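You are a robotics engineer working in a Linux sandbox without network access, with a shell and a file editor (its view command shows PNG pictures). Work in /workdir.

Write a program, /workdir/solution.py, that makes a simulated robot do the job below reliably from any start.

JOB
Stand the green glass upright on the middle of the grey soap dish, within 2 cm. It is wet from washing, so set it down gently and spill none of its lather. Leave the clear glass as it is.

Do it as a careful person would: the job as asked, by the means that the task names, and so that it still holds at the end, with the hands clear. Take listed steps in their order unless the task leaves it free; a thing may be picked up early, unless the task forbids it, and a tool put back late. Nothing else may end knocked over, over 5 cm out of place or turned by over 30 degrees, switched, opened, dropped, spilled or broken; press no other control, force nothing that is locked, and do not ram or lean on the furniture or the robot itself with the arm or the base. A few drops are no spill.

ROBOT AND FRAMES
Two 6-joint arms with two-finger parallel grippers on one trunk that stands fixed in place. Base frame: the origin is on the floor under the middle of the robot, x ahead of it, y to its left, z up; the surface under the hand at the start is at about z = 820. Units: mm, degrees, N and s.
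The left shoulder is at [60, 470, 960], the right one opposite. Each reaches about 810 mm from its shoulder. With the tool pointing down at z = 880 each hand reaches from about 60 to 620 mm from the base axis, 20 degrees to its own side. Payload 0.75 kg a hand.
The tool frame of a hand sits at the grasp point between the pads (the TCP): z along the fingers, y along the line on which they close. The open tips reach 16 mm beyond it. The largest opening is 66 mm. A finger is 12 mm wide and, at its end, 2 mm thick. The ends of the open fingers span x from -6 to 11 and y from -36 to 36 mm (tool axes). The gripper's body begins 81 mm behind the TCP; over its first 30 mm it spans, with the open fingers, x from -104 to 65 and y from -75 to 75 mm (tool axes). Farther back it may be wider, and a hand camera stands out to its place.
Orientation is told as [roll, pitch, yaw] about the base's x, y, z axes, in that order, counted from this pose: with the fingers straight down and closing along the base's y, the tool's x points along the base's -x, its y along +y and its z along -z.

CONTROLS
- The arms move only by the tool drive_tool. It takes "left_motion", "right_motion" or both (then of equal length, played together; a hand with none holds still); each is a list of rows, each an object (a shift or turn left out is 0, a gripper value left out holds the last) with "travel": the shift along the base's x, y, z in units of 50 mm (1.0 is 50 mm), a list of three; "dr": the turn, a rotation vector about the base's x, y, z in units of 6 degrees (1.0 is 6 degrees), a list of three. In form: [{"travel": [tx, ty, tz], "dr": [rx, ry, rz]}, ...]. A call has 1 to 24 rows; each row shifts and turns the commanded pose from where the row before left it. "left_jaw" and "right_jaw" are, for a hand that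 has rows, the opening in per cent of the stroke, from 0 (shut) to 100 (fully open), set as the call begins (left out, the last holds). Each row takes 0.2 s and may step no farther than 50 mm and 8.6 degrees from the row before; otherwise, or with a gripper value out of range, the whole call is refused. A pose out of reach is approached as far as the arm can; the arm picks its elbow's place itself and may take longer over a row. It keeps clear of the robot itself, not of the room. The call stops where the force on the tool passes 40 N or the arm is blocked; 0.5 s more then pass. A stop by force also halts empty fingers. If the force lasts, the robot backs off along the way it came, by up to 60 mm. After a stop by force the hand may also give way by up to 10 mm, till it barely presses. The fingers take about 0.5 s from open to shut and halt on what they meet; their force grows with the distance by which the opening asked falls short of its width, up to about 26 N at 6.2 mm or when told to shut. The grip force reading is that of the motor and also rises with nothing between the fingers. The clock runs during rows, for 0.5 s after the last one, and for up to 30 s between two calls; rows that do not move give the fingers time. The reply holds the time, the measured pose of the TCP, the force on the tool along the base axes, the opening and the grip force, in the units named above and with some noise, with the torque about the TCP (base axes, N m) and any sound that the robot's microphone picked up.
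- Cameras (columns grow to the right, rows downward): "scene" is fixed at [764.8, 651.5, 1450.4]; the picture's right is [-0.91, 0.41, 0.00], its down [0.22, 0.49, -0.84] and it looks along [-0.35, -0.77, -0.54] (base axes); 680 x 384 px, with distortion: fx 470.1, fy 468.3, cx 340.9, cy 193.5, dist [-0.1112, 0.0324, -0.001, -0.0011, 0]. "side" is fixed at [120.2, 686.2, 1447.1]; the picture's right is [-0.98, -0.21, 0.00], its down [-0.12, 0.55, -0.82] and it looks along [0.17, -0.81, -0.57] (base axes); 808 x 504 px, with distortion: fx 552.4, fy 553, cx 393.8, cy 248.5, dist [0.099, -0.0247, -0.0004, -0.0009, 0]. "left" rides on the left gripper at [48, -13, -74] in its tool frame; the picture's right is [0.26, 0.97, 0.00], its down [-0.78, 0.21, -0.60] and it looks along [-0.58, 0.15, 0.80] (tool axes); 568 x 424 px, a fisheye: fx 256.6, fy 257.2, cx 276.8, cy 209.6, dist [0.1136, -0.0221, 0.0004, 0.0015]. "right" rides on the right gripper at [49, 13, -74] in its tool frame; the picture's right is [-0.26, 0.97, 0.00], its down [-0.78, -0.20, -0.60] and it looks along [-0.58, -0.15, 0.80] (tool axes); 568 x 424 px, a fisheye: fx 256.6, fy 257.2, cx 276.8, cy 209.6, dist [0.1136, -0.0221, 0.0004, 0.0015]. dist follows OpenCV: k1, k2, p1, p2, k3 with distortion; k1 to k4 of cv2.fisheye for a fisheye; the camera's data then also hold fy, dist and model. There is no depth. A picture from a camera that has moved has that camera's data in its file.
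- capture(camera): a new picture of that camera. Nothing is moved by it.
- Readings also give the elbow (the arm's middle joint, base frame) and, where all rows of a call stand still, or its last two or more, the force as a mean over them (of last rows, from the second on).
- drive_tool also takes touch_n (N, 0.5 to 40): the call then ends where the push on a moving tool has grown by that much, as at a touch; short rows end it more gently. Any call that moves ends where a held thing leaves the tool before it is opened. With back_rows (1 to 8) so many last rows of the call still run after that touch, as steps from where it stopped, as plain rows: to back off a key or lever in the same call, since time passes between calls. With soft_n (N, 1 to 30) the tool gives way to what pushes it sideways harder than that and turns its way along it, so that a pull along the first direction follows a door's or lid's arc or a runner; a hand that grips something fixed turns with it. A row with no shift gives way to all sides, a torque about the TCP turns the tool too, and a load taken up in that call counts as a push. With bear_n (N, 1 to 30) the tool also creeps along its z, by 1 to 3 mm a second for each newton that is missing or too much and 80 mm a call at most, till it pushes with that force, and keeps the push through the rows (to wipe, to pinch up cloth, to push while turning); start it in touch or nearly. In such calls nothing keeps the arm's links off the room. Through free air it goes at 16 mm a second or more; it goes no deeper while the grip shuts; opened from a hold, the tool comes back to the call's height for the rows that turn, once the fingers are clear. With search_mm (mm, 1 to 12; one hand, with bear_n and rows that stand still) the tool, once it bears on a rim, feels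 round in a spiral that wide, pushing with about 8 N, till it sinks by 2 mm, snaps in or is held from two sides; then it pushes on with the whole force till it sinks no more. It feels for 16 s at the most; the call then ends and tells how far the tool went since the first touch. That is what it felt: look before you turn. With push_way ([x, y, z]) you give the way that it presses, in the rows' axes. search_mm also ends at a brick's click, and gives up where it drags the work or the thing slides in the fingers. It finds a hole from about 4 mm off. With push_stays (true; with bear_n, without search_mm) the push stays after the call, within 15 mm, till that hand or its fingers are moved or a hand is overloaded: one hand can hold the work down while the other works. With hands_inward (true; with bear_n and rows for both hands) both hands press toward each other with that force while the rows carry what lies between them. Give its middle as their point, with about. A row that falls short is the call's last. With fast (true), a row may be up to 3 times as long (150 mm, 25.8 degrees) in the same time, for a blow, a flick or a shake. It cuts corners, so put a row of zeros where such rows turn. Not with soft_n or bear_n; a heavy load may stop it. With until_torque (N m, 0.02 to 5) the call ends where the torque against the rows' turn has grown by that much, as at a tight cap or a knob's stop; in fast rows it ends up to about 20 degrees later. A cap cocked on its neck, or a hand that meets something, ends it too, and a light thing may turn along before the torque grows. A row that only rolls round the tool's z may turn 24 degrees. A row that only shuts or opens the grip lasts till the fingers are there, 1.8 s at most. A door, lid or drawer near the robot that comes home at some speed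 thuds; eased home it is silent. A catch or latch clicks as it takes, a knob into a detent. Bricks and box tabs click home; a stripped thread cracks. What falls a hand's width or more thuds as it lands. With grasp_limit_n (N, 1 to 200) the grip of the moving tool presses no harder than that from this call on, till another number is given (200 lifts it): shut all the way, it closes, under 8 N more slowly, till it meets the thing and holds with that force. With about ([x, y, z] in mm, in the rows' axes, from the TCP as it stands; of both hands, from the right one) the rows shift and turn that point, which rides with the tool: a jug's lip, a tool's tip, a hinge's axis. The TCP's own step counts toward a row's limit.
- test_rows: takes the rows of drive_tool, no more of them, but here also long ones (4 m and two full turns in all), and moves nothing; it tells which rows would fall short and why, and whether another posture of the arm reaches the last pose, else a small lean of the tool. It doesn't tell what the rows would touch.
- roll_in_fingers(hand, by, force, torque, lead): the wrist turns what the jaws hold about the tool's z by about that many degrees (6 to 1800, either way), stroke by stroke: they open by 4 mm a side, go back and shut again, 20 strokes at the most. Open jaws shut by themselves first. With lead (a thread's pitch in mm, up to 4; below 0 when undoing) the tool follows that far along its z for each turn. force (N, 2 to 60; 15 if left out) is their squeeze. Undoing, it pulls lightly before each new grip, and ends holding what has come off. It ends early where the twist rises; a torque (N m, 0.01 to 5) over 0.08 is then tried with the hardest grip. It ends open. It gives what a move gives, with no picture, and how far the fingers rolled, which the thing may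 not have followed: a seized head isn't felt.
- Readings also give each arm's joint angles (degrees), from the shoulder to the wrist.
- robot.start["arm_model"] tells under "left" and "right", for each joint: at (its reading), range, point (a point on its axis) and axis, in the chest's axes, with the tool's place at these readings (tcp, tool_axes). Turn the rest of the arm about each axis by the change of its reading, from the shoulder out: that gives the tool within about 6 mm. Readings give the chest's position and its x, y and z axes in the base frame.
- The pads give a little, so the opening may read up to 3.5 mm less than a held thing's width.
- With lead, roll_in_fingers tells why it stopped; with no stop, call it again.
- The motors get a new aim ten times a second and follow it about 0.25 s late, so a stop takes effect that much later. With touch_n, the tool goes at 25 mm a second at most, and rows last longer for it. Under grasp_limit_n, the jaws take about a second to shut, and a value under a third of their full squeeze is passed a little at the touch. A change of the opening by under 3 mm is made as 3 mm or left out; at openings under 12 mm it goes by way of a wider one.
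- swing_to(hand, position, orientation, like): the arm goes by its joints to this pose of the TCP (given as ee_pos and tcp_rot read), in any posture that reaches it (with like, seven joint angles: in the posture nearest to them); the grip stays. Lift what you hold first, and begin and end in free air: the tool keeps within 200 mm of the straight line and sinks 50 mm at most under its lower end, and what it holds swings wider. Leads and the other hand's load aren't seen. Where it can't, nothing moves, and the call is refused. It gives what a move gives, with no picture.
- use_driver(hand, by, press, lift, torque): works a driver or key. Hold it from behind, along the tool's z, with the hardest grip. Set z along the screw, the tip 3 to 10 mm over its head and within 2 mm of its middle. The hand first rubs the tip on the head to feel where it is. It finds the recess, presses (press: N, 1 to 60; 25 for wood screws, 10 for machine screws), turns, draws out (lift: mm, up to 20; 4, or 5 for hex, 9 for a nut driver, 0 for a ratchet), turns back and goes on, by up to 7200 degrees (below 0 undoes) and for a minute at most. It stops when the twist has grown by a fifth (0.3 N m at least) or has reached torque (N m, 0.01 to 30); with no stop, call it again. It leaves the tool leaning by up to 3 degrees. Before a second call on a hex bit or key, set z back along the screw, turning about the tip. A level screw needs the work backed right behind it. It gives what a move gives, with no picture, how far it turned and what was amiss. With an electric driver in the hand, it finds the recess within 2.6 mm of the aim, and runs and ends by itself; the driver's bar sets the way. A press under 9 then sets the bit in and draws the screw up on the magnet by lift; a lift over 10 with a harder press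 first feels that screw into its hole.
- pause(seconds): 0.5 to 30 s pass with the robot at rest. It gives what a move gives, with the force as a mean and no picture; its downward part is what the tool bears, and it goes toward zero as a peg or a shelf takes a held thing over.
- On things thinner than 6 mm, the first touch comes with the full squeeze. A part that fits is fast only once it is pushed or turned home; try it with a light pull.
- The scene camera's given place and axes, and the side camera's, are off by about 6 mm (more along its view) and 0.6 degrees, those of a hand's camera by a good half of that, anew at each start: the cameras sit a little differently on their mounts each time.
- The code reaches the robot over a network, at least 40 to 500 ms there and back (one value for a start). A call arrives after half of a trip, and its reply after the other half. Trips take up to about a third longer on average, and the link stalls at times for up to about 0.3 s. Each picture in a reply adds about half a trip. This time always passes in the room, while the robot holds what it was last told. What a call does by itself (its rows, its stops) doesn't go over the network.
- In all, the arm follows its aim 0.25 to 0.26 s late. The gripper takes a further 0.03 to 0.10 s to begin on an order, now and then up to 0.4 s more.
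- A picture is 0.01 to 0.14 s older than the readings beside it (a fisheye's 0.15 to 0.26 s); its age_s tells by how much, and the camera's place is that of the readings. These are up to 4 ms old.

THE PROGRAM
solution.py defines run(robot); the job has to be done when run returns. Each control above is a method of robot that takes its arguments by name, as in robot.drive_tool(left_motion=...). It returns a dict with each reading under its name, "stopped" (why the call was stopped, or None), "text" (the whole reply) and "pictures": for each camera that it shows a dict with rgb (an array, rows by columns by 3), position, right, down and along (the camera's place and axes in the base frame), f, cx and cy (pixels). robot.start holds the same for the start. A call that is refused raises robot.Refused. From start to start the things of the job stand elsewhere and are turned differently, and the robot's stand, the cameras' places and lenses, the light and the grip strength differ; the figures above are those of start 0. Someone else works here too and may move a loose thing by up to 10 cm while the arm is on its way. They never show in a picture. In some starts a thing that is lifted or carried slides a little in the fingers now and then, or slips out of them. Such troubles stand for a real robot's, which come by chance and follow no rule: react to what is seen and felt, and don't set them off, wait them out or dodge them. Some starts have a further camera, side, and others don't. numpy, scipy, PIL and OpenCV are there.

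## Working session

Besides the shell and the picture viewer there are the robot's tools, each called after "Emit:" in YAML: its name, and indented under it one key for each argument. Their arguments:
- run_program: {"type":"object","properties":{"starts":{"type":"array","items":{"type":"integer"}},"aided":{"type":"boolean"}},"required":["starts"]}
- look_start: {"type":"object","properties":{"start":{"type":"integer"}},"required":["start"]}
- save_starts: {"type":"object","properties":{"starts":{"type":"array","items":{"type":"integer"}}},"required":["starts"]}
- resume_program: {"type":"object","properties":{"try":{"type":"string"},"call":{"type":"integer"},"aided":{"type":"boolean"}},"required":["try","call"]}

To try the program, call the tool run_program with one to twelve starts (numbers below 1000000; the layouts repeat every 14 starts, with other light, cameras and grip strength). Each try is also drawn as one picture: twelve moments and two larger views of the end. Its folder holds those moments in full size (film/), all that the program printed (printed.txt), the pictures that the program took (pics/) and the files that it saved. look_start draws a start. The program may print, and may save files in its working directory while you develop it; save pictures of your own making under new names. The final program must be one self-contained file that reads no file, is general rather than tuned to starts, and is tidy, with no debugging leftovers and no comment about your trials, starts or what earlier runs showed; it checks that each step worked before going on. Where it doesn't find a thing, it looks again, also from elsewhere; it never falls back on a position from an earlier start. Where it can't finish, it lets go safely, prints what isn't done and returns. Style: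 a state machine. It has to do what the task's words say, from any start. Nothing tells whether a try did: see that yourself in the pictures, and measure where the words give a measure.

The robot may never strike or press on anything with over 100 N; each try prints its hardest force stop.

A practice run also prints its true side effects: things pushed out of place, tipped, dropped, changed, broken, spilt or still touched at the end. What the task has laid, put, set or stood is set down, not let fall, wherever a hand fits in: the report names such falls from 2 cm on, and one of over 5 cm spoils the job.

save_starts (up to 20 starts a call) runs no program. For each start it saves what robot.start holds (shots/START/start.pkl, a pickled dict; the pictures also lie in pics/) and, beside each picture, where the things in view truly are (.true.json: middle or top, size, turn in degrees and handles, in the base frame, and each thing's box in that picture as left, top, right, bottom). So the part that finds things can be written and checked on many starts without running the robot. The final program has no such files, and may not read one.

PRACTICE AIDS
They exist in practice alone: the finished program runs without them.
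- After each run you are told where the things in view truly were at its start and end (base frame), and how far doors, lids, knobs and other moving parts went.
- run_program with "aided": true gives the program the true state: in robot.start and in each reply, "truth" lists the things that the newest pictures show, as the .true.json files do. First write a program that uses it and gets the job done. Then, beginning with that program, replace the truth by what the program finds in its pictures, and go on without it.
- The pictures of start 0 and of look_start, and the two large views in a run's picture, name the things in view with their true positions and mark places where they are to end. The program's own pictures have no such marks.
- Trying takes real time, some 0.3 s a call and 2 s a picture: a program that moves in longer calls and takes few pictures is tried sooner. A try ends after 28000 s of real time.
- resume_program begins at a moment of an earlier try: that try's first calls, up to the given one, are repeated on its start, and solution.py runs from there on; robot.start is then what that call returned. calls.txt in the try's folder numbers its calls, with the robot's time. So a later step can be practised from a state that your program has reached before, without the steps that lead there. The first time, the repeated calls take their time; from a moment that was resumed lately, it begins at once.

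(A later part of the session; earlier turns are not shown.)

```bash
cd /workdir/work; cat dev.py; cat build.sh; cat rep.py; cat calls.py; ls; ls ../runs
```

```text
# ---- development trace
import pickle
class _Proxy:
    def __init__(s, robot): s.r=robot; s.start=robot.start; s.Refused=robot.Refused; s.log=[]; s.t=0; s.truth={}; s.out=open('trace.txt','w')
    def note(s,*a): print('%6.1f'%s.t,*a,file=s.out,flush=True)
    def __getattr__(s,name):
        def call(**kw):
            r=getattr(s.r,name)(**kw); s.log.append((name,kw,r)); s.t=r.get('time_s',s.t)
            if name=='capture':
                o=''
                for t in r.get('truth',[]):
                    if t['name']=='glass' and t['size'][2]==75: o+=f" TRUE glass {t['centre']} tilt {t['tilt']}"
                    if t['name']=='soap dish': o+=f" TRUE dish {t['centre']}"
                s.note('  cap',len(s.log),kw['camera'],o)
            elif r.get('stopped'): s.note('  STOP',r['stopped'],'|',r['text'][:300])
            return r
        return call
def run(robot):
    P=_Proxy(robot); np.set_printoptions(precision=1,suppress=True); G=globals()
    def wrap(name):
        f=getattr(Job,name)
        def g(self):
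            a=self.arm; P.note(name.upper(),*((a.name,a.pos,'w',a.width,'tilt',self.tilt,'elbow %.0f'%a.joints[2]) if a else ()))
            if name in('align','lower'): P.note('   goal',self.goal,'held',self.held.rim,np.degrees(self.held.axis),'off',self.load_pose(self.goal)[0]-a.pos)
            if name=='release' and self.goal is not None: P.note('   off',a.pos-self.load_pose(self.goal)[0])
            if name=='lift': P.note('   held',self.held.rim,np.degrees(self.held.axis))
            return f(self)
        setattr(Job,name,g)
    if not G.get('_w'):
        for s in State:
            if s is not State.END: wrap(s.name.lower())
    fg,fd=fit_glass,fit_dish
    def g1(view,guess,reach):
        r=fg(view,guess,reach); P.log.append(('fit_glass',(view.eye,np.packbits(view.hidden),guess,reach),r and tuple(r)))
        P.log[-1]=('fit_glass',(view.eye,np.packbits(view.hidden),tuple(guess),reach),r and tuple(r))
        P.note('   glass',*(('mid',r.rim-38*r.axis,'axis',np.degrees(r.axis[:2]),'d',r.rim-guess.rim) if r else ('NONE',))); return r
    def g2(view,guess,reach):
        r=fd(view,guess,reach); P.log.append(('fit_dish',(view.eye,np.packbits(view.hidden),guess,reach),r))
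        P.note('   dish',*((r[0],'share %.2f'%r[1]) if r else ('NONE',))); return r
    G['fit_glass'],G['fit_dish']=g1,g2
    try: Job(P).run()
    finally:
        P.note('END'); pickle.dump((robot.start,P.log),open('log.pkl','wb')); G['fit_glass'],G['fit_dish']=fg,fd
cd /workdir; cat work/core.py work/dev.py > solution.py; python -c "import solution"
"""replay the fits of a run with the current core; usage: rep.py RUN [all|none|dish|n,n,..] [scale]"""
import sys,glob,pickle,time; sys.path.insert(0,'/workdir/work')
import core; from core import *; from mont import mont
np.set_printoptions(precision=1,suppress=True)
def fits(run):
    st,log=pickle.load(open(glob.glob(f'/workdir/runs/{run}*')[0]+'/log.pkl','rb'))
    class F: start=st
    arms={h:Arm(F,h) for h in('left','right')}
    for i,e in enumerate(log):
        if e[0]=='capture': pic=list(e[2]['pictures'].values())[0]; k=i+1; tr=e[2].get('truth',[]); h=e[1]['camera']
        if e[0]=='drive_tool':
            for a in arms.values(): a.update(e[2])
        if e[0].startswith('fit_'):
            v=arms[h].view(pic)
            if e[0]=='fit_dish': v.hidden|=np.unpackbits(e[1][1])[:v.hidden.size].reshape(v.hidden.shape)
            yield k,e[0],v,e[1][2],e[1][3],e[2],tr,arms[h]
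def dots(im,v,P,col,r=1):
    for u in v.project(P): cv2.circle(im,(int(round(u[0])),int(round(u[1]))),r,col,-1)
def draw(v,kind,res,guess):
    im=(255*(v.rgb/255.)**0.7).astype(np.uint8); im[cv2.Canny(v.hidden*255,50,100)>0]=(0,160,255)
    if kind=='fit_glass':
        dots(im,v,guess[0]+spokes(guess[1],24)*RIM_RADIUS,(255,255,0))
        if res: dots(im,v,res.rim+spokes(res.axis,40)*RIM_RADIUS,(255,0,0)); dots(im,v,res.rim-res.axis*LATHER_DEPTH+spokes(res.axis,24)*LATHER_RADIUS,(255,0,255))
    elif res: dots(im,v,res[0][None],(255,0,0),3); dots(im,v,res[0]+dish_outline(48,res[2])[0],(255,0,0)) if len(res)>2 else 0
    return im
if __name__=='__main__':
    sel=sys.argv[2]; sc=float(sys.argv[3]) if len(sys.argv)>3 else 0.7; ims=[]
    for run in sys.argv[1].split(','):
      for k,kind,v,guess,reach,old,tr,arm in fits(run):
        if not(sel=='all' or sel=='none' and old is None or sel=='dish' and kind=='fit_dish' or str(k) in sel.split(',')): continue
        res=fit_glass(v,Glass(*guess),reach) if kind=='fit_glass' else fit_dish(v,guess,reach)
        im=cv2.resize(draw(v,kind,res,guess),None,fx=sc,fy=sc,interpolation=cv2.INTER_AREA); cv2.putText(im,f'{run[:3]} {k}',(3,15),0,0.5,(255,255,0),1); ims.append(im)
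    mont(ims[:16],max(1,int(1700/ims[0].shape[1])),'/workdir/work/o.png'); print(len(ims))
import sys,glob,pickle,numpy as np
np.set_printoptions(precision=1,suppress=True,linewidth=200)
st,log=pickle.load(open(glob.glob(f'/workdir/runs/{sys.argv[1]}*')[0]+'/log.pkl','rb')); last={h:np.array(st[h+'_ee_pos']) for h in('left','right')}
for i,e in enumerate(log,1):
    if e[0]=='drive_tool':
        h='left' if 'left_motion' in e[1] else 'right'; r=e[2]; p=np.array(r[h+'_ee_pos']); rows=e[1][h+'_motion']
        if int(sys.argv[2])<=i<=int(sys.argv[3]): print(i,r['time_s'],h[0],len(rows),'cmd',50*np.sum([x['travel'] for x in rows],0),'got',p-last[h],'at',p,'F',np.array(r[h+'_contact_force']),'w',r[h+'_gripper_width'],r[h+'_gripper_force'],e[1].get(h+'_jaw',''))
        last={h:np.array(r[h+'_ee_pos']) for h in last}
arm.py
build.sh
calls.py
cam.py
core.py
crop.png
crop.py
dev.py
kin.py
lag.py
liq.py
m_left.png
m_right.png
m_scene.png
m_side.png
mont.py
o.png
o1.png
o2.png
rep.py
show.py
t1.py
t2.py
t3.py
t4.py
t5.py
t6.py
t7.py
t8.py
vis1.py
vis2.py
vis3.py
002_start1
003_start1
004_start1
005_start1
006_start12
006_start5
007_start12
007_start5
007_start8
008_start12
009_start12
010_start12
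010_start5
011_start1
011_start12
014_start1
```

```bash
cd /workdir/work; sed -n 345,600p core.py
```

```text
            if score > 0.35:
                lather_edge = circle_edge(shade, lather, axis, LATHER_RADIUS, 2.5)
        x = optimize.least_squares(misfit, x, loss="cauchy", f_scale=0.5).x
    glass = glass_of(x)
    visible = np.isfinite(view.sample(light, glass.rim + spokes(glass.axis, 90) * RIM_RADIUS)).sum()
    close = (np.abs(off_circle(rim_edge, *glass, RIM_RADIUS)) < 0.7).sum()
    return glass if close >= max(20, visible / 2) else None


def fit_dish(view, guess, reach):
    """The middle of the dish's top near this guess and the share of its outline that shows; or None."""
    span = np.arange(-reach - 90, reach + 91, 3.0)
    places = grid(guess[0] + span, guess[1] + span, COUNTER + DISH_HEIGHT)
    scores, yaws = dish_scores(view, places, 3.0)
    best = np.unravel_index(np.where(flat_distance(places, guess) <= reach, scores, -1).argmax(), scores.shape)
    if scores[best] < 0.35:
        return None
    yellow = view.yellowness()

    def misfit(x):
        local = np.abs(onto_plane(view, edge, x[:3], UP) @ turn(UP * x[3]))[:, :2] - (DISH_HALF - DISH_CORNER)
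        off = np.linalg.norm(np.maximum(local, 0), axis=1) + np.minimum(local.max(1), 0) - DISH_CORNER
        return np.r_[off, 0.08 * (x[2] - places[best][2]), 0.01 * (x[:2] - places[best][:2]), 0.01 * (x[3] - yaws[best])]

    x = np.r_[places[best], yaws[best]]
    for window in (14, 8, 4):
        outline, outward = dish_outline(96, x[3])
        edge, clear = edge_points(view, yellow, x[:3] + outline, outward, window, 0.06)
        edge = edge[clear]
        x = optimize.least_squares(misfit, x, loss="cauchy", f_scale=window / 5).x
    share = (np.abs(misfit(x)[:len(edge)]) < 2).sum() / 96
    return (x[:3], share) if share >= 0.35 else None


# ---------------------------------------------------------------- arms

class Stopped(Exception):
    """A move ended early: the hand met something or lost its load."""


class Arm:
    """One arm: kinematics, moves that make up for the joints' friction, and its camera."""

    def __init__(self, robot, name):
        self.robot, self.name = robot, name
        self.side = 1 if name == "left" else -1
        start = robot.start
        model, chest = start["arm_model"][name], np.array(start["chest position"])
        self.zero = np.array(model["at"])[JOINTS]
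        self.pivots = np.array(model["point"])[JOINTS] + chest
        self.hinges = unit(np.array(model["axis"], float)[JOINTS])
        self.limits = np.array(model["range"])[JOINTS]
        self.tool = np.array(model["tcp"]) + chest, Rotation.from_matrix(np.array(model["tool_axes"]).T).as_matrix()
        self.shoulder = self.pivots[1]
        self.update(start)
        self.command, self.aim = (self.pos, self.rot), self.joints
        self.bias = np.zeros(6)              # aim less reading, midway in each joint's play
        view = View(start["pictures"][name])
        self.mount = self.rot.T @ (view.eye - self.pos), view.axes @ self.rot
        self.camera_shift = camera_shift(view, self.pos, self.rot, self.width)

    def update(self, reply):
        self.pos = np.array(reply[self.name + "_ee_pos"], float)
        self.rot = Rotation.from_euler("xyz", reply[self.name + "_tcp_rot"], degrees=True).as_matrix() @ TOOL_DOWN
        self.joints = self.inverse(self.pos, self.rot, np.array(reply[self.name + "_joint angles"])[JOINTS])[0]
        self.width = reply[self.name + "_gripper_width"]

    def forward(self, joints):
        """The tool's place and axes at these joint angles, and the Jacobian."""
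        rot, shift, hinges, pivots = np.eye(3), np.zeros(3), [], []
        steps = turn(self.hinges * (joints - self.zero)[:, None])
        for hinge, pivot, step in zip(self.hinges, self.pivots, steps):
            hinges.append(rot @ hinge)
            pivots.append(rot @ pivot + shift)
            shift, rot = shift + rot @ (pivot - step @ pivot), rot @ step
        pos = rot @ self.tool[0] + shift
        return pos, rot @ self.tool[1], np.c_[np.radians(np.cross(hinges, pos - pivots)), hinges].T

    def inverse(self, pos, rot, joints):
        """The joint angles for a pose, near those given, and by how much they miss it."""
        weight = np.array([1, 1, 1, 3, 3, 3.0])
        for _ in range(60):
            p, r, jacobian = self.forward(joints)
            miss = np.r_[pos - p, turn_vector(rot @ r.T)] * weight
            if np.linalg.norm(miss) < 0.02:
                break
            jacobian = jacobian * weight[:, None]
            step = np.linalg.solve(jacobian.T @ jacobian + 1e-3 * np.eye(6), jacobian.T @ miss)
            joints = joints + step / max(1, np.abs(step).max() / 15)
        return joints, np.linalg.norm(miss)

    def stretch(self, pos, rot):
        return np.linalg.norm(pos - HAND_LENGTH * rot[:, 2] - self.shoulder)

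    def posture(self, pos, rot):
        """The elbow-up joint angles for a pose, or None where the arm has none."""
        joints, miss = self.inverse(pos, rot, np.array([self.bearing(pos), 30, 60, 0, 60, 0]))
        joints[5] = (joints[5] + 180) % 360 - 180
        within = (joints > self.limits[:, 0] + 2).all() and (joints < self.limits[:, 1] - 2).all()
        return joints if miss < 1 and within and joints[2] > 15 else None

    def bearing(self, point):
        return np.degrees(np.arctan2(point[1] - self.shoulder[1], point[0] - self.shoulder[0]))

    def send(self, aims, jaw=None, **options):
        """Command these joint aims, one a row."""
        rows = []
        for aim in aims:
            pos, rot, _ = self.forward(aim)
            shift, twist = pos - self.command[0], turn_vector(rot @ self.command[1].T)
            parts = int(max(np.linalg.norm(shift) / 48, np.linalg.norm(twist) / 8.3)) + 1
            rows += [{"travel": (shift / 50 / parts).tolist(), "dr": (twist / 6 / parts).tolist()}] * parts
            self.command, self.aim = (pos, rot), aim
        if jaw is not None:
            options[self.name + "_jaw"] = jaw
        for first in range(0, len(rows), 24):
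            reply = self.robot.drive_tool(**{self.name + "_motion": rows[first:first + 24]}, **options)
            self.update(reply)
            if reply["stopped"]:
                self.command, self.aim = (self.pos, self.rot), self.joints
                raise Stopped(reply["stopped"])

    def follow(self, path, **options):
        """Go through these joint angles with each aim ahead by the joint's play, and learn the bias."""
        before = last = self.joints
        lead, way, aims = self.aim - self.joints, np.zeros(6), []
        for joints in path:
            lead = np.clip(lead + 6 * (joints - last), self.bias - JOINT_PLAY, self.bias + JOINT_PLAY)
            way = np.where(np.abs(joints - last) > 0.03, np.sign(joints - last), way)
            aims.append(joints + lead)
            last = joints
        self.send(aims, **options)
        lag = self.aim - self.joints
        slid = (np.abs(self.joints - before) > 0.25) & ((lead - self.bias) * way > 0.99 * JOINT_PLAY)
        self.bias = np.where(slid, lag - way * JOINT_PLAY, np.clip(self.bias, lag - JOINT_PLAY, lag + JOINT_PLAY))

    def move(self, pos, rot, speed):
        """Go along a straight line at this mean speed, easing in and out."""
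        shift, twist = pos - self.pos, turn_vector(rot @ self.rot.T)
        rows = int(max(np.linalg.norm(shift), 4 * np.linalg.norm(twist)) / speed / ROW_TIME) + 1
        path, joints = [], self.joints
        for t in np.arange(1, rows + 1) / rows:
            t -= 0.6 * np.sin(2 * np.pi * t) / (2 * np.pi)
            joints = self.inverse(self.pos + shift * t, turn(twist * t) @ self.rot, joints)[0]
            path.append(joints)
        self.follow(path)

    def settle(self, pos, rot, speed):
        for _ in range(3):
            if np.linalg.norm(pos - self.pos) < 1.5 and np.linalg.norm(turn_vector(rot @ self.rot.T)) < 1.2:
                break
            self.move(pos, rot, speed)

    def travel(self, pos, rot, jaw):
        """Take the empty hand through free air, by the joints."""
        goal = self.posture(pos, rot)
        if goal is None:
            raise Stopped("the pose is out of reach")
        rows = int(max(np.abs(goal - self.joints).max() / 6, np.linalg.norm(pos - self.pos) / 35)) + 1
        self.follow(np.linspace(self.joints, goal, rows + 1)[1:], jaw=jaw)

    def withdraw(self, distance):
        self.move(self.pos - self.rot[:, 2] * distance, self.rot, 60)

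    def set_jaw(self, opening, rows, **options):
        self.send([self.aim] * rows, jaw=opening, **options)

    def feel_down(self, depth):
        """Sink slowly until the hand no longer follows. Tells whether that happened within this depth."""
        start, rot, joints, lead = self.pos, self.rot, self.joints, self.aim - self.joints
        step, sunk = 2.5, 0.0
        while sunk < depth:
            aims, height = [], self.pos[2]
            for _ in range(3):
                sunk += step
                joints = self.inverse(start - UP * sunk, rot, joints)[0]
                aims.append(joints + lead)
            self.send(aims)
            if height - self.pos[2] < step * 1.2 and sunk - (start[2] - self.pos[2]) > 7:
                return True
        return False

    def view(self, picture):
        """A picture of this hand's camera, with the camera in its true place and the fingers left out."""
        view = View(picture)
        self.rot = Rotation.from_matrix(view.axes.T @ self.mount[1]).as_matrix()
        self.pos = view.eye - self.rot @ self.mount[0]
        view.eye = view.eye + self.rot @ self.camera_shift
        for part in (np.r_[FINGERTIP, [[14, 24, -26], [-30, 4, -55], [5, 30, -55]]],
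                     np.array([[17, 18, -26], [18, 31, -30], [12, 34, -36], [8, 36, -62], [-25, 6, -62], [20, 12, -62]])):
            for side in (-1, 1):
                view.hide(self.pos + (part + [0, self.width / 2, 0]) * [1, side, 1] @ self.rot.T, 3)
        return view

    def look(self):
        return self.view(self.robot.capture(camera=self.name)["pictures"][self.name])


def pinch_pose(arm, rim, tilt):
    """The tool's pose on the wall of an upright glass, with one finger inside it.

    Untilted, it takes the side nearest to the shoulder. Tilted about the closing axis, it takes
    the side towards the robot's middle and reaches farther. The camera looks into the glass.
    """
    t, lean = np.radians([tilt, LEAN])
    aside = np.degrees(np.arctan2(HAND_LENGTH * np.sin(t), 65))
    outward = heading(arm.bearing(rim) + 180 + arm.side * aside)
    y = arm.side * (outward * np.cos(lean) - UP * np.sin(lean))
    down = -(UP * np.cos(lean) + outward * np.sin(lean))
    z = down * np.cos(t) + np.cross(y, down) * np.sin(t)
    depth = 24 - tilt / 10
    x = np.cross(y, z)
    return rim + outward * (RIM_RADIUS - 1.5 - 0.16 * depth) - UP * depth - 3 * x, np.column_stack([x, y, z])


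def least_tilt(arm, rim):
    """The least tilt of the pinch with which the arm reaches a glass, or None."""
    options = [(tilt, EASY_REACH) for tilt in range(0, 41, 5)] + [(40, FULL_REACH), (48, FULL_REACH)]
    for tilt, reach in options:
        pose = pinch_pose(arm, rim, tilt)
        if arm.stretch(*pose) <= reach and arm.posture(*pose) is not None:
            return tilt
    return None


# ---------------------------------------------------------------- the job

class State(Enum):
    SURVEY = auto()
    SEARCH = auto()
    PLAN = auto()
    APPROACH = auto()
    STRADDLE = auto()
    GRIP = auto()
    LIFT = auto()
    CARRY = auto()
    SIGHT = auto()
    ALIGN = auto()
    LOWER = auto()
    RELEASE = auto()
    VERIFY = auto()
    RECOVER = auto()
    GIVE_UP = auto()
    FINISH = auto()
    END = auto()


class Job:
    """Each state is a method that does one step, checks it and names the next state."""

    MOST_VISITS = 12

    def __init__(self, robot):
        self.robot = robot
        self.arms = [Arm(robot, "left"), Arm(robot, "right")]
        self.visits = Counter()
```

```bash
cd /workdir/work; cat ../runs/014_start1/trace.txt | head -90; cat t8.py; cat show.py mont.py
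```

```text
   0.0 SURVEY
   0.0 PLAN
   3.5 APPROACH right [ 350.4 -229.  1068.8] w 66.0 tilt 0 elbow 84
   6.2   cap 3 right  TRUE glass [686.0, -400.0, 857.0] tilt 0 TRUE dish [320.0, 156.0, 832.0]
   6.2    glass mid [ 691.8 -410.7  850.9] axis [-1.5  0.7] d [  0.8 -10.2  -6.1]
   6.2 STRADDLE right [ 629.4 -408.2  945.5] w 36.0 tilt 0 elbow 55
   9.6   cap 7 right  TRUE glass [686.0, -400.0, 857.0] tilt 0 TRUE dish [320.0, 156.0, 832.0]
   9.6    glass mid [ 685.7 -398.9  854.3] axis [-1.1  1.5] d [-5.8 12.2  3.4]
  11.7   cap 11 right  TRUE glass [686.0, -400.0, 857.0] tilt 0 TRUE dish [320.0, 156.0, 832.0]
  11.7    glass mid [ 685.5 -400.   857.2] axis [-1.2  1. ] d [-0.3 -1.4  2.8]
  14.2 GRIP right [ 649.5 -406.7  873.1] w 36.0 tilt 0 elbow 58
  17.5 LIFT right [ 647.8 -406.7  872.1] w 2.8 tilt 0 elbow 58
  17.5    held [  3.6  39.9 -13.1] [  1.2  12.3 -55.9]
  19.5   cap 18 right  TRUE glass [684.0, -401.0, 896.0] tilt 3 TRUE dish [320.0, 156.0, 832.0]
  19.5    glass NONE
  19.5 ALIGN right [ 646.3 -406.8  909.6] w 2.8 tilt 0 elbow 54
  19.5    goal [ 684.7 -399.3  820.1] held [  3.6  39.9 -13.1] [  1.2  12.3 -55.9] off [  3.2   0.1 -36.5]
  21.2 LOWER right [ 650.1 -407.6  914.2] w 2.8 tilt 0 elbow 53
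  21.2    goal [ 684.7 -399.3  820.1] held [  3.6  39.9 -13.1] [  1.2  12.3 -55.9] off [ -0.6   0.9 -41.1]
  27.8 RELEASE right [ 651.8 -407.8  869.7] w 2.8 tilt 0 elbow 59
  27.8    off [ 2.3 -1.1 -3.4]
  32.1 PLAN right [ 631.5 -414.4  959.1] w 36.8 tilt 0 elbow 58
  32.1 APPROACH right [ 631.5 -414.4  959.1] w 36.8 tilt 0 elbow 58
  33.1   cap 31 right  TRUE glass [693.0, -402.0, 857.0] tilt 0 TRUE dish [320.0, 156.0, 832.0]
  33.1    glass mid [ 692.9 -403.1  854.2] axis [-1.2  1.3] d [ 5.4 -1.4 -0.3]
  33.1 STRADDLE right [ 628.8 -411.4  956.4] w 36.8 tilt 0 elbow 56
  36.7   cap 35 right  TRUE glass [693.0, -402.0, 857.0] tilt 0 TRUE dish [320.0, 156.0, 832.0]
  36.7    glass mid [ 692.6 -401.3  854.4] axis [-1.4  1.4] d [-0.4  1.8  0.2]
  39.5 GRIP right [ 654.6 -409.2  864.8] w 36.8 tilt 0 elbow 55
  42.6 LIFT right [ 653.3 -410.7  861.4] w 3.2 tilt 0 elbow 56
  42.6    held [  4.8  43.  -18.6] [  1.5  11.4 -56.1]
  44.8   cap 42 right  TRUE glass [686.0, -404.0, 892.0] tilt 4 TRUE dish [320.0, 156.0, 832.0]
  44.8    glass mid [ 684.  -403.9  891.8] axis [-0.9 -1.5] d [-4.9 -3.3  4.5]
  44.8 CARRY right [ 650.6 -410.4  898.5] w 3.2 tilt 0 elbow 51
  51.1   cap 46 right  TRUE glass [394.0, -40.0, 901.0] tilt 5 TRUE dish [320.0, 156.0, 832.0]
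  51.1    glass mid [392.6 -38.2 899.9] axis [ 0.5 -2.8] d [ 1.9  0.9 -6.2]
  51.1 ALIGN right [373.5 -68.5 912.1] w 2.8 tilt 0 elbow 84
  51.1    goal [390. -40. 820.] held [  1.3  39.2 -17.5] [ -3.9  10.7 -56.2] off [ -1.   -2.1 -42.4]
  54.4 LOWER right [372.2 -73.  910.4] w 2.8 tilt 0 elbow 84
  54.4    goal [390. -40. 820.] held [  1.3  39.2 -17.5] [ -3.9  10.7 -56.2] off [  0.3   2.4 -40.7]
  60.7 RELEASE right [373.5 -67.7 868.4] w 2.8 tilt 0 elbow 88
  60.7    off [ 1.   2.9 -1.3]
  65.0 PLAN right [355.4 -78.2 958. ] w 36.8 tilt 0 elbow 86
  67.6 APPROACH left [ 305.2  308.6 1067.8] w 66.0 tilt 0 elbow 103
  70.2   cap 62 left  TRUE glass [396.0, -38.0, 857.0] tilt 0 TRUE dish [320.0, 156.0, 832.0]
  70.2    glass mid [392.4 -48.7 853.2] axis [1.  3.1] d [ 1.2 -7.9 -3.3]
  70.2 STRADDLE left [354.7  14.6 944.4] w 36.0 tilt 0 elbow 68
  73.8   cap 66 left  TRUE glass [396.0, -38.0, 857.0] tilt 0 TRUE dish [320.0, 156.0, 832.0]
  73.8    glass mid [395.3 -36.  857.4] axis [3.5 0.8] d [ 4.5 11.1  4.2]
  76.9   cap 71 left  TRUE glass [396.0, -38.0, 857.0] tilt 0 TRUE dish [320.0, 156.0, 832.0]
  76.9    glass mid [396.6 -37.  858.9] axis [2.1 2.1] d [ 0.4 -0.   1.5]
  78.8 GRIP left [378.8  -2.4 872.8] w 36.0 tilt 0 elbow 67
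  82.0 LIFT left [379.6  -3.2 875.1] w 4.0 tilt 0 elbow 66
  82.0    held [  2.3 -42.6 -15. ] [ -2.9 -12.1 -55.9]
  84.0   cap 77 left  TRUE glass [397.0, -38.0, 898.0] tilt 1 TRUE dish [320.0, 156.0, 832.0]
  84.0    glass mid [396.6 -35.3 900.2] axis [1.2 3.4] d [-2.1  2.9 -0.3]
  84.0 CARRY left [380.3  -2.6 914.5] w 4.0 tilt 0 elbow 62
  84.0 SIGHT left [380.3  -2.6 914.5] w 4.0 tilt 0 elbow 62
  85.9   cap 80 left  TRUE glass [397.0, 57.0, 902.0] tilt 2 TRUE dish [320.0, 156.0, 832.0]
  85.9    glass mid [396.4  59.5 903.3] axis [0.8 3.8] d [0.  0.1 0.2]
  85.9    dish [312.7 154.8 842.2] share 0.66
  85.9 ALIGN left [376.9  90.3 917.2] w 4.0 tilt 0 elbow 88
  85.9    goal [312.7 154.8 829. ] held [  2.4 -39.1 -15.6] [ -3.1 -10.5 -56.2] off [-85.   94.8 -37.1]
  90.1 LOWER left [292.5 185.  912.2] w 2.8 tilt 0 elbow 119
  90.1    goal [312.7 154.8 829. ] held [  2.4 -39.1 -15.6] [ -3.1 -10.5 -56.2] off [ -0.6   0.1 -32.1]
 100.9   cap 94 scene  TRUE glass [309.0, 156.0, 922.0] tilt 5 TRUE dish [319.0, 156.0, 832.0]
 100.9   cap 95 right  TRUE glass [309.0, 156.0, 922.0] tilt 5 TRUE dish [319.0, 156.0, 832.0]
 100.9   cap 96 left  TRUE glass [309.0, 156.0, 922.0] tilt 5 TRUE dish [319.0, 156.0, 832.0]
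 100.9   cap 97 side  TRUE glass [309.0, 156.0, 922.0] tilt 5 TRUE dish [319.0, 156.0, 832.0]
 100.9 CARRY left [292.7 184.7 915.6] w 2.8 tilt 0 elbow 120
 100.9 SIGHT left [292.7 184.7 915.6] w 2.8 tilt 0 elbow 120
 103.6   cap 99 left  TRUE glass [384.0, 48.0, 908.0] tilt 4 TRUE dish [319.0, 156.0, 832.0]
 103.6    glass NONE
 103.6    dish [312.8 152.  839.8] share 0.65
 103.6 ALIGN left [367.5  77.  904. ] w 2.8 tilt 0 elbow 87
 103.6    goal [312.8 152.  829. ] held [  2.4 -39.1 -15.6] [ -3.1 -10.5 -56.2] off [-75.3 105.5 -23.9]
 107.8 LOWER left [293.2 183.1 913.1] w 2.8 tilt 0 elbow 119
 107.8    goal [312.8 152.  829. ] held [  2.4 -39.1 -15.6] [ -3.1 -10.5 -56.2] off [ -1.   -0.7 -33. ]
 116.3 RELEASE left [291.6 179.2 859. ] w 2.8 tilt 0 elbow 124
 116.3    off [ -0.6  -3.2 -21.1]
 120.6 VERIFY left [282.3 194.4 955. ] w 36.8 tilt 0 elbow 120
 121.9   cap 116 left  TRUE glass [306.0, 151.0, 867.0] tilt 0 TRUE dish [311.0, 161.0, 832.0]
 121.9    glass mid [297.9 147.1 869.7] axis [0.9 2.5] d [-12.2  -2.   24.2]
 121.9    dish [301.4 157.4 844.9] share 0.53
 121.9 PLAN left [ 257.2  202.8 1025.8] w 65.6 tilt 0 elbow 112
 121.9 APPROACH left [ 257.2  202.8 1025.8] w 65.6 tilt 0 elbow 112
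 123.2   cap 120 left  TRUE glass [306.0, 151.0, 867.0] tilt 0 TRUE dish [311.0, 161.0, 832.0]
 123.2    glass mid [303.1 149.5 857.1] axis [1.4 2.1] d [  5.5   2.1 -12.7]
 123.2 STRADDLE left [266.5 198.4 969.3] w 38.4 tilt 0 elbow 118
 126.7   cap 124 left  TRUE glass [306.0, 151.0, 867.0] tilt 0 TRUE dish [311.0, 161.0, 832.0]
from rep import *
rng=np.random.default_rng(0); N=0; bad=0; E=[]
for run in sys.argv[1:]:
  for k,kind,v,guess,reach,old,tr,arm in fits(run):
    if kind!='fit_glass' or arm.width>15: continue
    g=Glass(*guess); r0=fit_glass(v,g,14,arm.rot[:,1])
    if r0 is None: print(k,'NONE'); continue
    o=[]
    for th in (-15,-8,8,15):
        piv=arm.pos+arm.rot[:,2]*12; T=turn(arm.rot[:,1]*th)
        r=fit_glass(v,Glass(piv+T@(r0.rim-piv)+r0.axis*rng.uniform(-10,10),T@r0.axis),14,arm.rot[:,1])
        o.append('NONE' if r is None else '%.1f/%.1f'%(np.linalg.norm(r.rim-r0.rim),np.linalg.norm(turn_between(r.axis,r0.axis))))
    T=[t for t in tr if t['name']=='glass' and t['size'][2]==75]
    print(k,arm.rot.T@(r0.rim-arm.pos),np.degrees(r0.axis[:2]),T and (r0.rim-38*r0.axis-T[0]['centre'],T[0]['tilt']),*o)
import sys; sys.path.insert(0,'/workdir/work')
from mont import *
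import glob
d=sys.argv[1]; cams=sys.argv[2].split(','); sc=float(sys.argv[3]) if len(sys.argv)>3 else 0.7
lo,hi=(int(sys.argv[4]),int(sys.argv[5])) if len(sys.argv)>5 else (1,9999)
ims=[]
for f in sorted(glob.glob(glob.glob(f'/workdir/runs/{d}*')[0]+'/pics/*.png')):
    n=f.split('/')[-1][:-4]
    if n.split('_')[1] in cams and lo<=int(n.split('_')[0])<=hi:
        im=cv2.imread(f)[:,:,::-1]; im=cv2.resize((255*(im/255.)**0.7).astype(np.uint8),None,fx=sc,fy=sc,interpolation=cv2.INTER_AREA); cv2.putText(im,n,(3,15),0,0.5,(255,255,0),1); ims.append(im)
mont(ims,max(1,int(1700/ims[0].shape[1])),'/workdir/work/o.png')
import pickle, numpy as np, cv2, sys
def load(s): return pickle.load(open(f'/workdir/shots/{s}/start.pkl','rb'))
def mont(ims, cols, path):
    h=max(i.shape[0] for i in ims); w=max(i.shape[1] for i in ims)
    rows=(len(ims)+cols-1)//cols
    M=np.zeros((rows*h,cols*w,3),np.uint8)
    for k,i in enumerate(ims):
        M[(k//cols)*h:(k//cols)*h+i.shape[0],(k%cols)*w:(k%cols)*w+i.shape[1]]=i
    cv2.imwrite(path,M[:,:,::-1])
```

```bash
cd /workdir/work; python calls.py 014 84 114 | cut -c1-190; ls ../runs/014_start1; ls ../runs/014_start1/film; ls ../start0/pics
```

```text
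84 89.4 l 2 cmd [  2.6   3.2 -22.2] got [ 1.   1.8 -9. ] at [291.8 186.1 911.3] F [-2.2  3.2  1.6] w 3.2 10.6 
85 90.1 l 1 cmd [ 1.7 -4.7 11.7] got [ 0.7 -1.1  0.9] at [292.5 185.  912.2] F [-0.9  1.8 -5.7] w 2.8 11.7 
86 91.5 l 4 cmd [ -5.2   5.9 -30. ] got [ -2.7   1.4 -18.9] at [289.8 186.4 893.3] F [ 1.8 -0.2  5.7] w 2.8 12.6 
87 92.7 l 3 cmd [-0.1  0.2 -7.5] got [ 0.5 -0.5 -7.5] at [290.3 185.9 885.8] F [ 1.6 -1.4  5.6] w 2.8 12.5 
88 93.8 l 3 cmd [-0.   0.2 -7.5] got [ 1.1  0.6 -1.8] at [291.4 186.5 884. ] F [-0.8  0.5 16.4] w 2.8 12.4 
89 95.0 l 3 cmd [-0.   0.2 -7.5] got [ 1.2 -1.  -4.1] at [292.6 185.5 879.9] F [-1.1  1.  18.6] w 2.8 12.5 
90 96.2 l 3 cmd [-0.   0.2 -7.5] got [ 0.8 -1.2 -6.5] at [293.4 184.3 873.4] F [ 0.7  0.4 19.7] w 2.8 12.1 
91 97.3 l 3 cmd [-0.   0.2 -7.5] got [ 0.8 -1.3 -6.2] at [294.2 183.  867.2] F [ 0.7 -1.5 19.2] w 2.8 11.7 
92 98.5 l 3 cmd [-0.   0.2 -7.5] got [ 0.4 -0.5 -5.6] at [294.6 182.5 861.6] F [ 0.6 -2.2 22.7] w 3.2 12.4 
93 100.9 l 9 cmd [ 4.7 -8.5 85. ] got [-2.3  2.5 53.8] at [292.3 185.  915.4] F [  1.8  -0.9 -12.8] w 2.8 12.1 
98 103.6 l 8 cmd [  73.1 -105.8  -22.5] got [  74.7 -107.1  -11.3] at [367.   77.9 904.1] F [-10.6  14.2  -3.4] w 2.8 12.5 
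102 106.0 l 8 cmd [-72.1 107.3  22.8] got [-73.3 104.   15.7] at [293.7 181.9 919.8] F [  8.8 -13.1  -3. ] w 2.8 13.0 
103 107.0 l 2 cmd [ -3.6   1.5 -22.8] got [-2.4  1.2 -8.9] at [291.3 183.1 910.9] F [-0.4 -2.4  6. ] w 2.8 11.9 
104 107.8 l 1 cmd [ 3.1 -4.2 11.8] got [1.9 0.  2.2] at [293.2 183.1 913.1] F [-4.3  7.1 -5.9] w 2.8 12.0 
105 109.1 l 4 cmd [ -5.2   2.2 -27.5] got [ -2.7  -0.8 -18.5] at [290.5 182.3 894.6] F [ 1.6 -0.4  5.6] w 2.8 12.7 
106 110.3 l 3 cmd [-0.   0.2 -7.5] got [ 0.  -0.2 -6.5] at [290.5 182.1 888.1] F [ 1.8 -0.1  5.2] w 2.8 12.4 
107 111.5 l 3 cmd [-0.   0.2 -7.5] got [-0.7  0.  -8. ] at [289.8 182.1 880.1] F [ 2.1 -0.7  5.6] w 2.8 11.8 
108 112.7 l 3 cmd [-0.   0.2 -7.5] got [-0.4 -0.1 -7.3] at [289.4 182.  872.8] F [ 0.1 -1.4  5.7] w 2.8 11.9 
109 113.8 l 3 cmd [-0.   0.2 -7.5] got [ 0.6 -0.4 -6.5] at [290.  181.6 866.3] F [ 2.1 -1.4  6.7] w 2.8 11.9 
110 115.0 l 3 cmd [-0.   0.2 -7.5] got [ 0.6 -0.8 -4.5] at [290.6 180.8 861.8] F [-0.5  0.3 16.2] w 2.8 11.8 
111 116.3 l 3 cmd [-0.   0.2 -7.5] got [ 1.  -1.6 -2.8] at [291.6 179.2 859. ] F [-3.1  1.3 20.2] w 2.8 11.9 
112 117.1 l 1 cmd [ 4.8 -6.  19.4] got [ 0.1 -0.1  0.1] at [291.7 179.1 859.1] F [ 4.5 -6.8 -5.1] w 2.8 12.2 
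113 118.5 l 3 cmd [0. 0. 0.] got [ 0.6 -0.9  2. ] at [292.3 178.2 861.1] F [ 0.9 -4.9 -3.4] w 36.8 0.0 55
114 120.6 l 8 cmd [-12.2  15.6  99.8] got [-10.   16.2  93.9] at [282.3 194.4 955. ] F [ 2.   0.3 -8.8] w 36.8 0.0 
calls.txt
film
film.png
log.pkl
pics
printed.txt
solution.py
trace.txt
00_0s.png
01_23s.png
02_43s.png
03_68s.png
04_94s.png
05_107s.png
06_135s.png
07_158s.png
08_195s.png
09_244s.png
10_287s.png
11_344s.png
000_left.json
000_left.png
000_right.json
000_right.png
000_scene.json
000_scene.png
000_side.json
000_side.png
```

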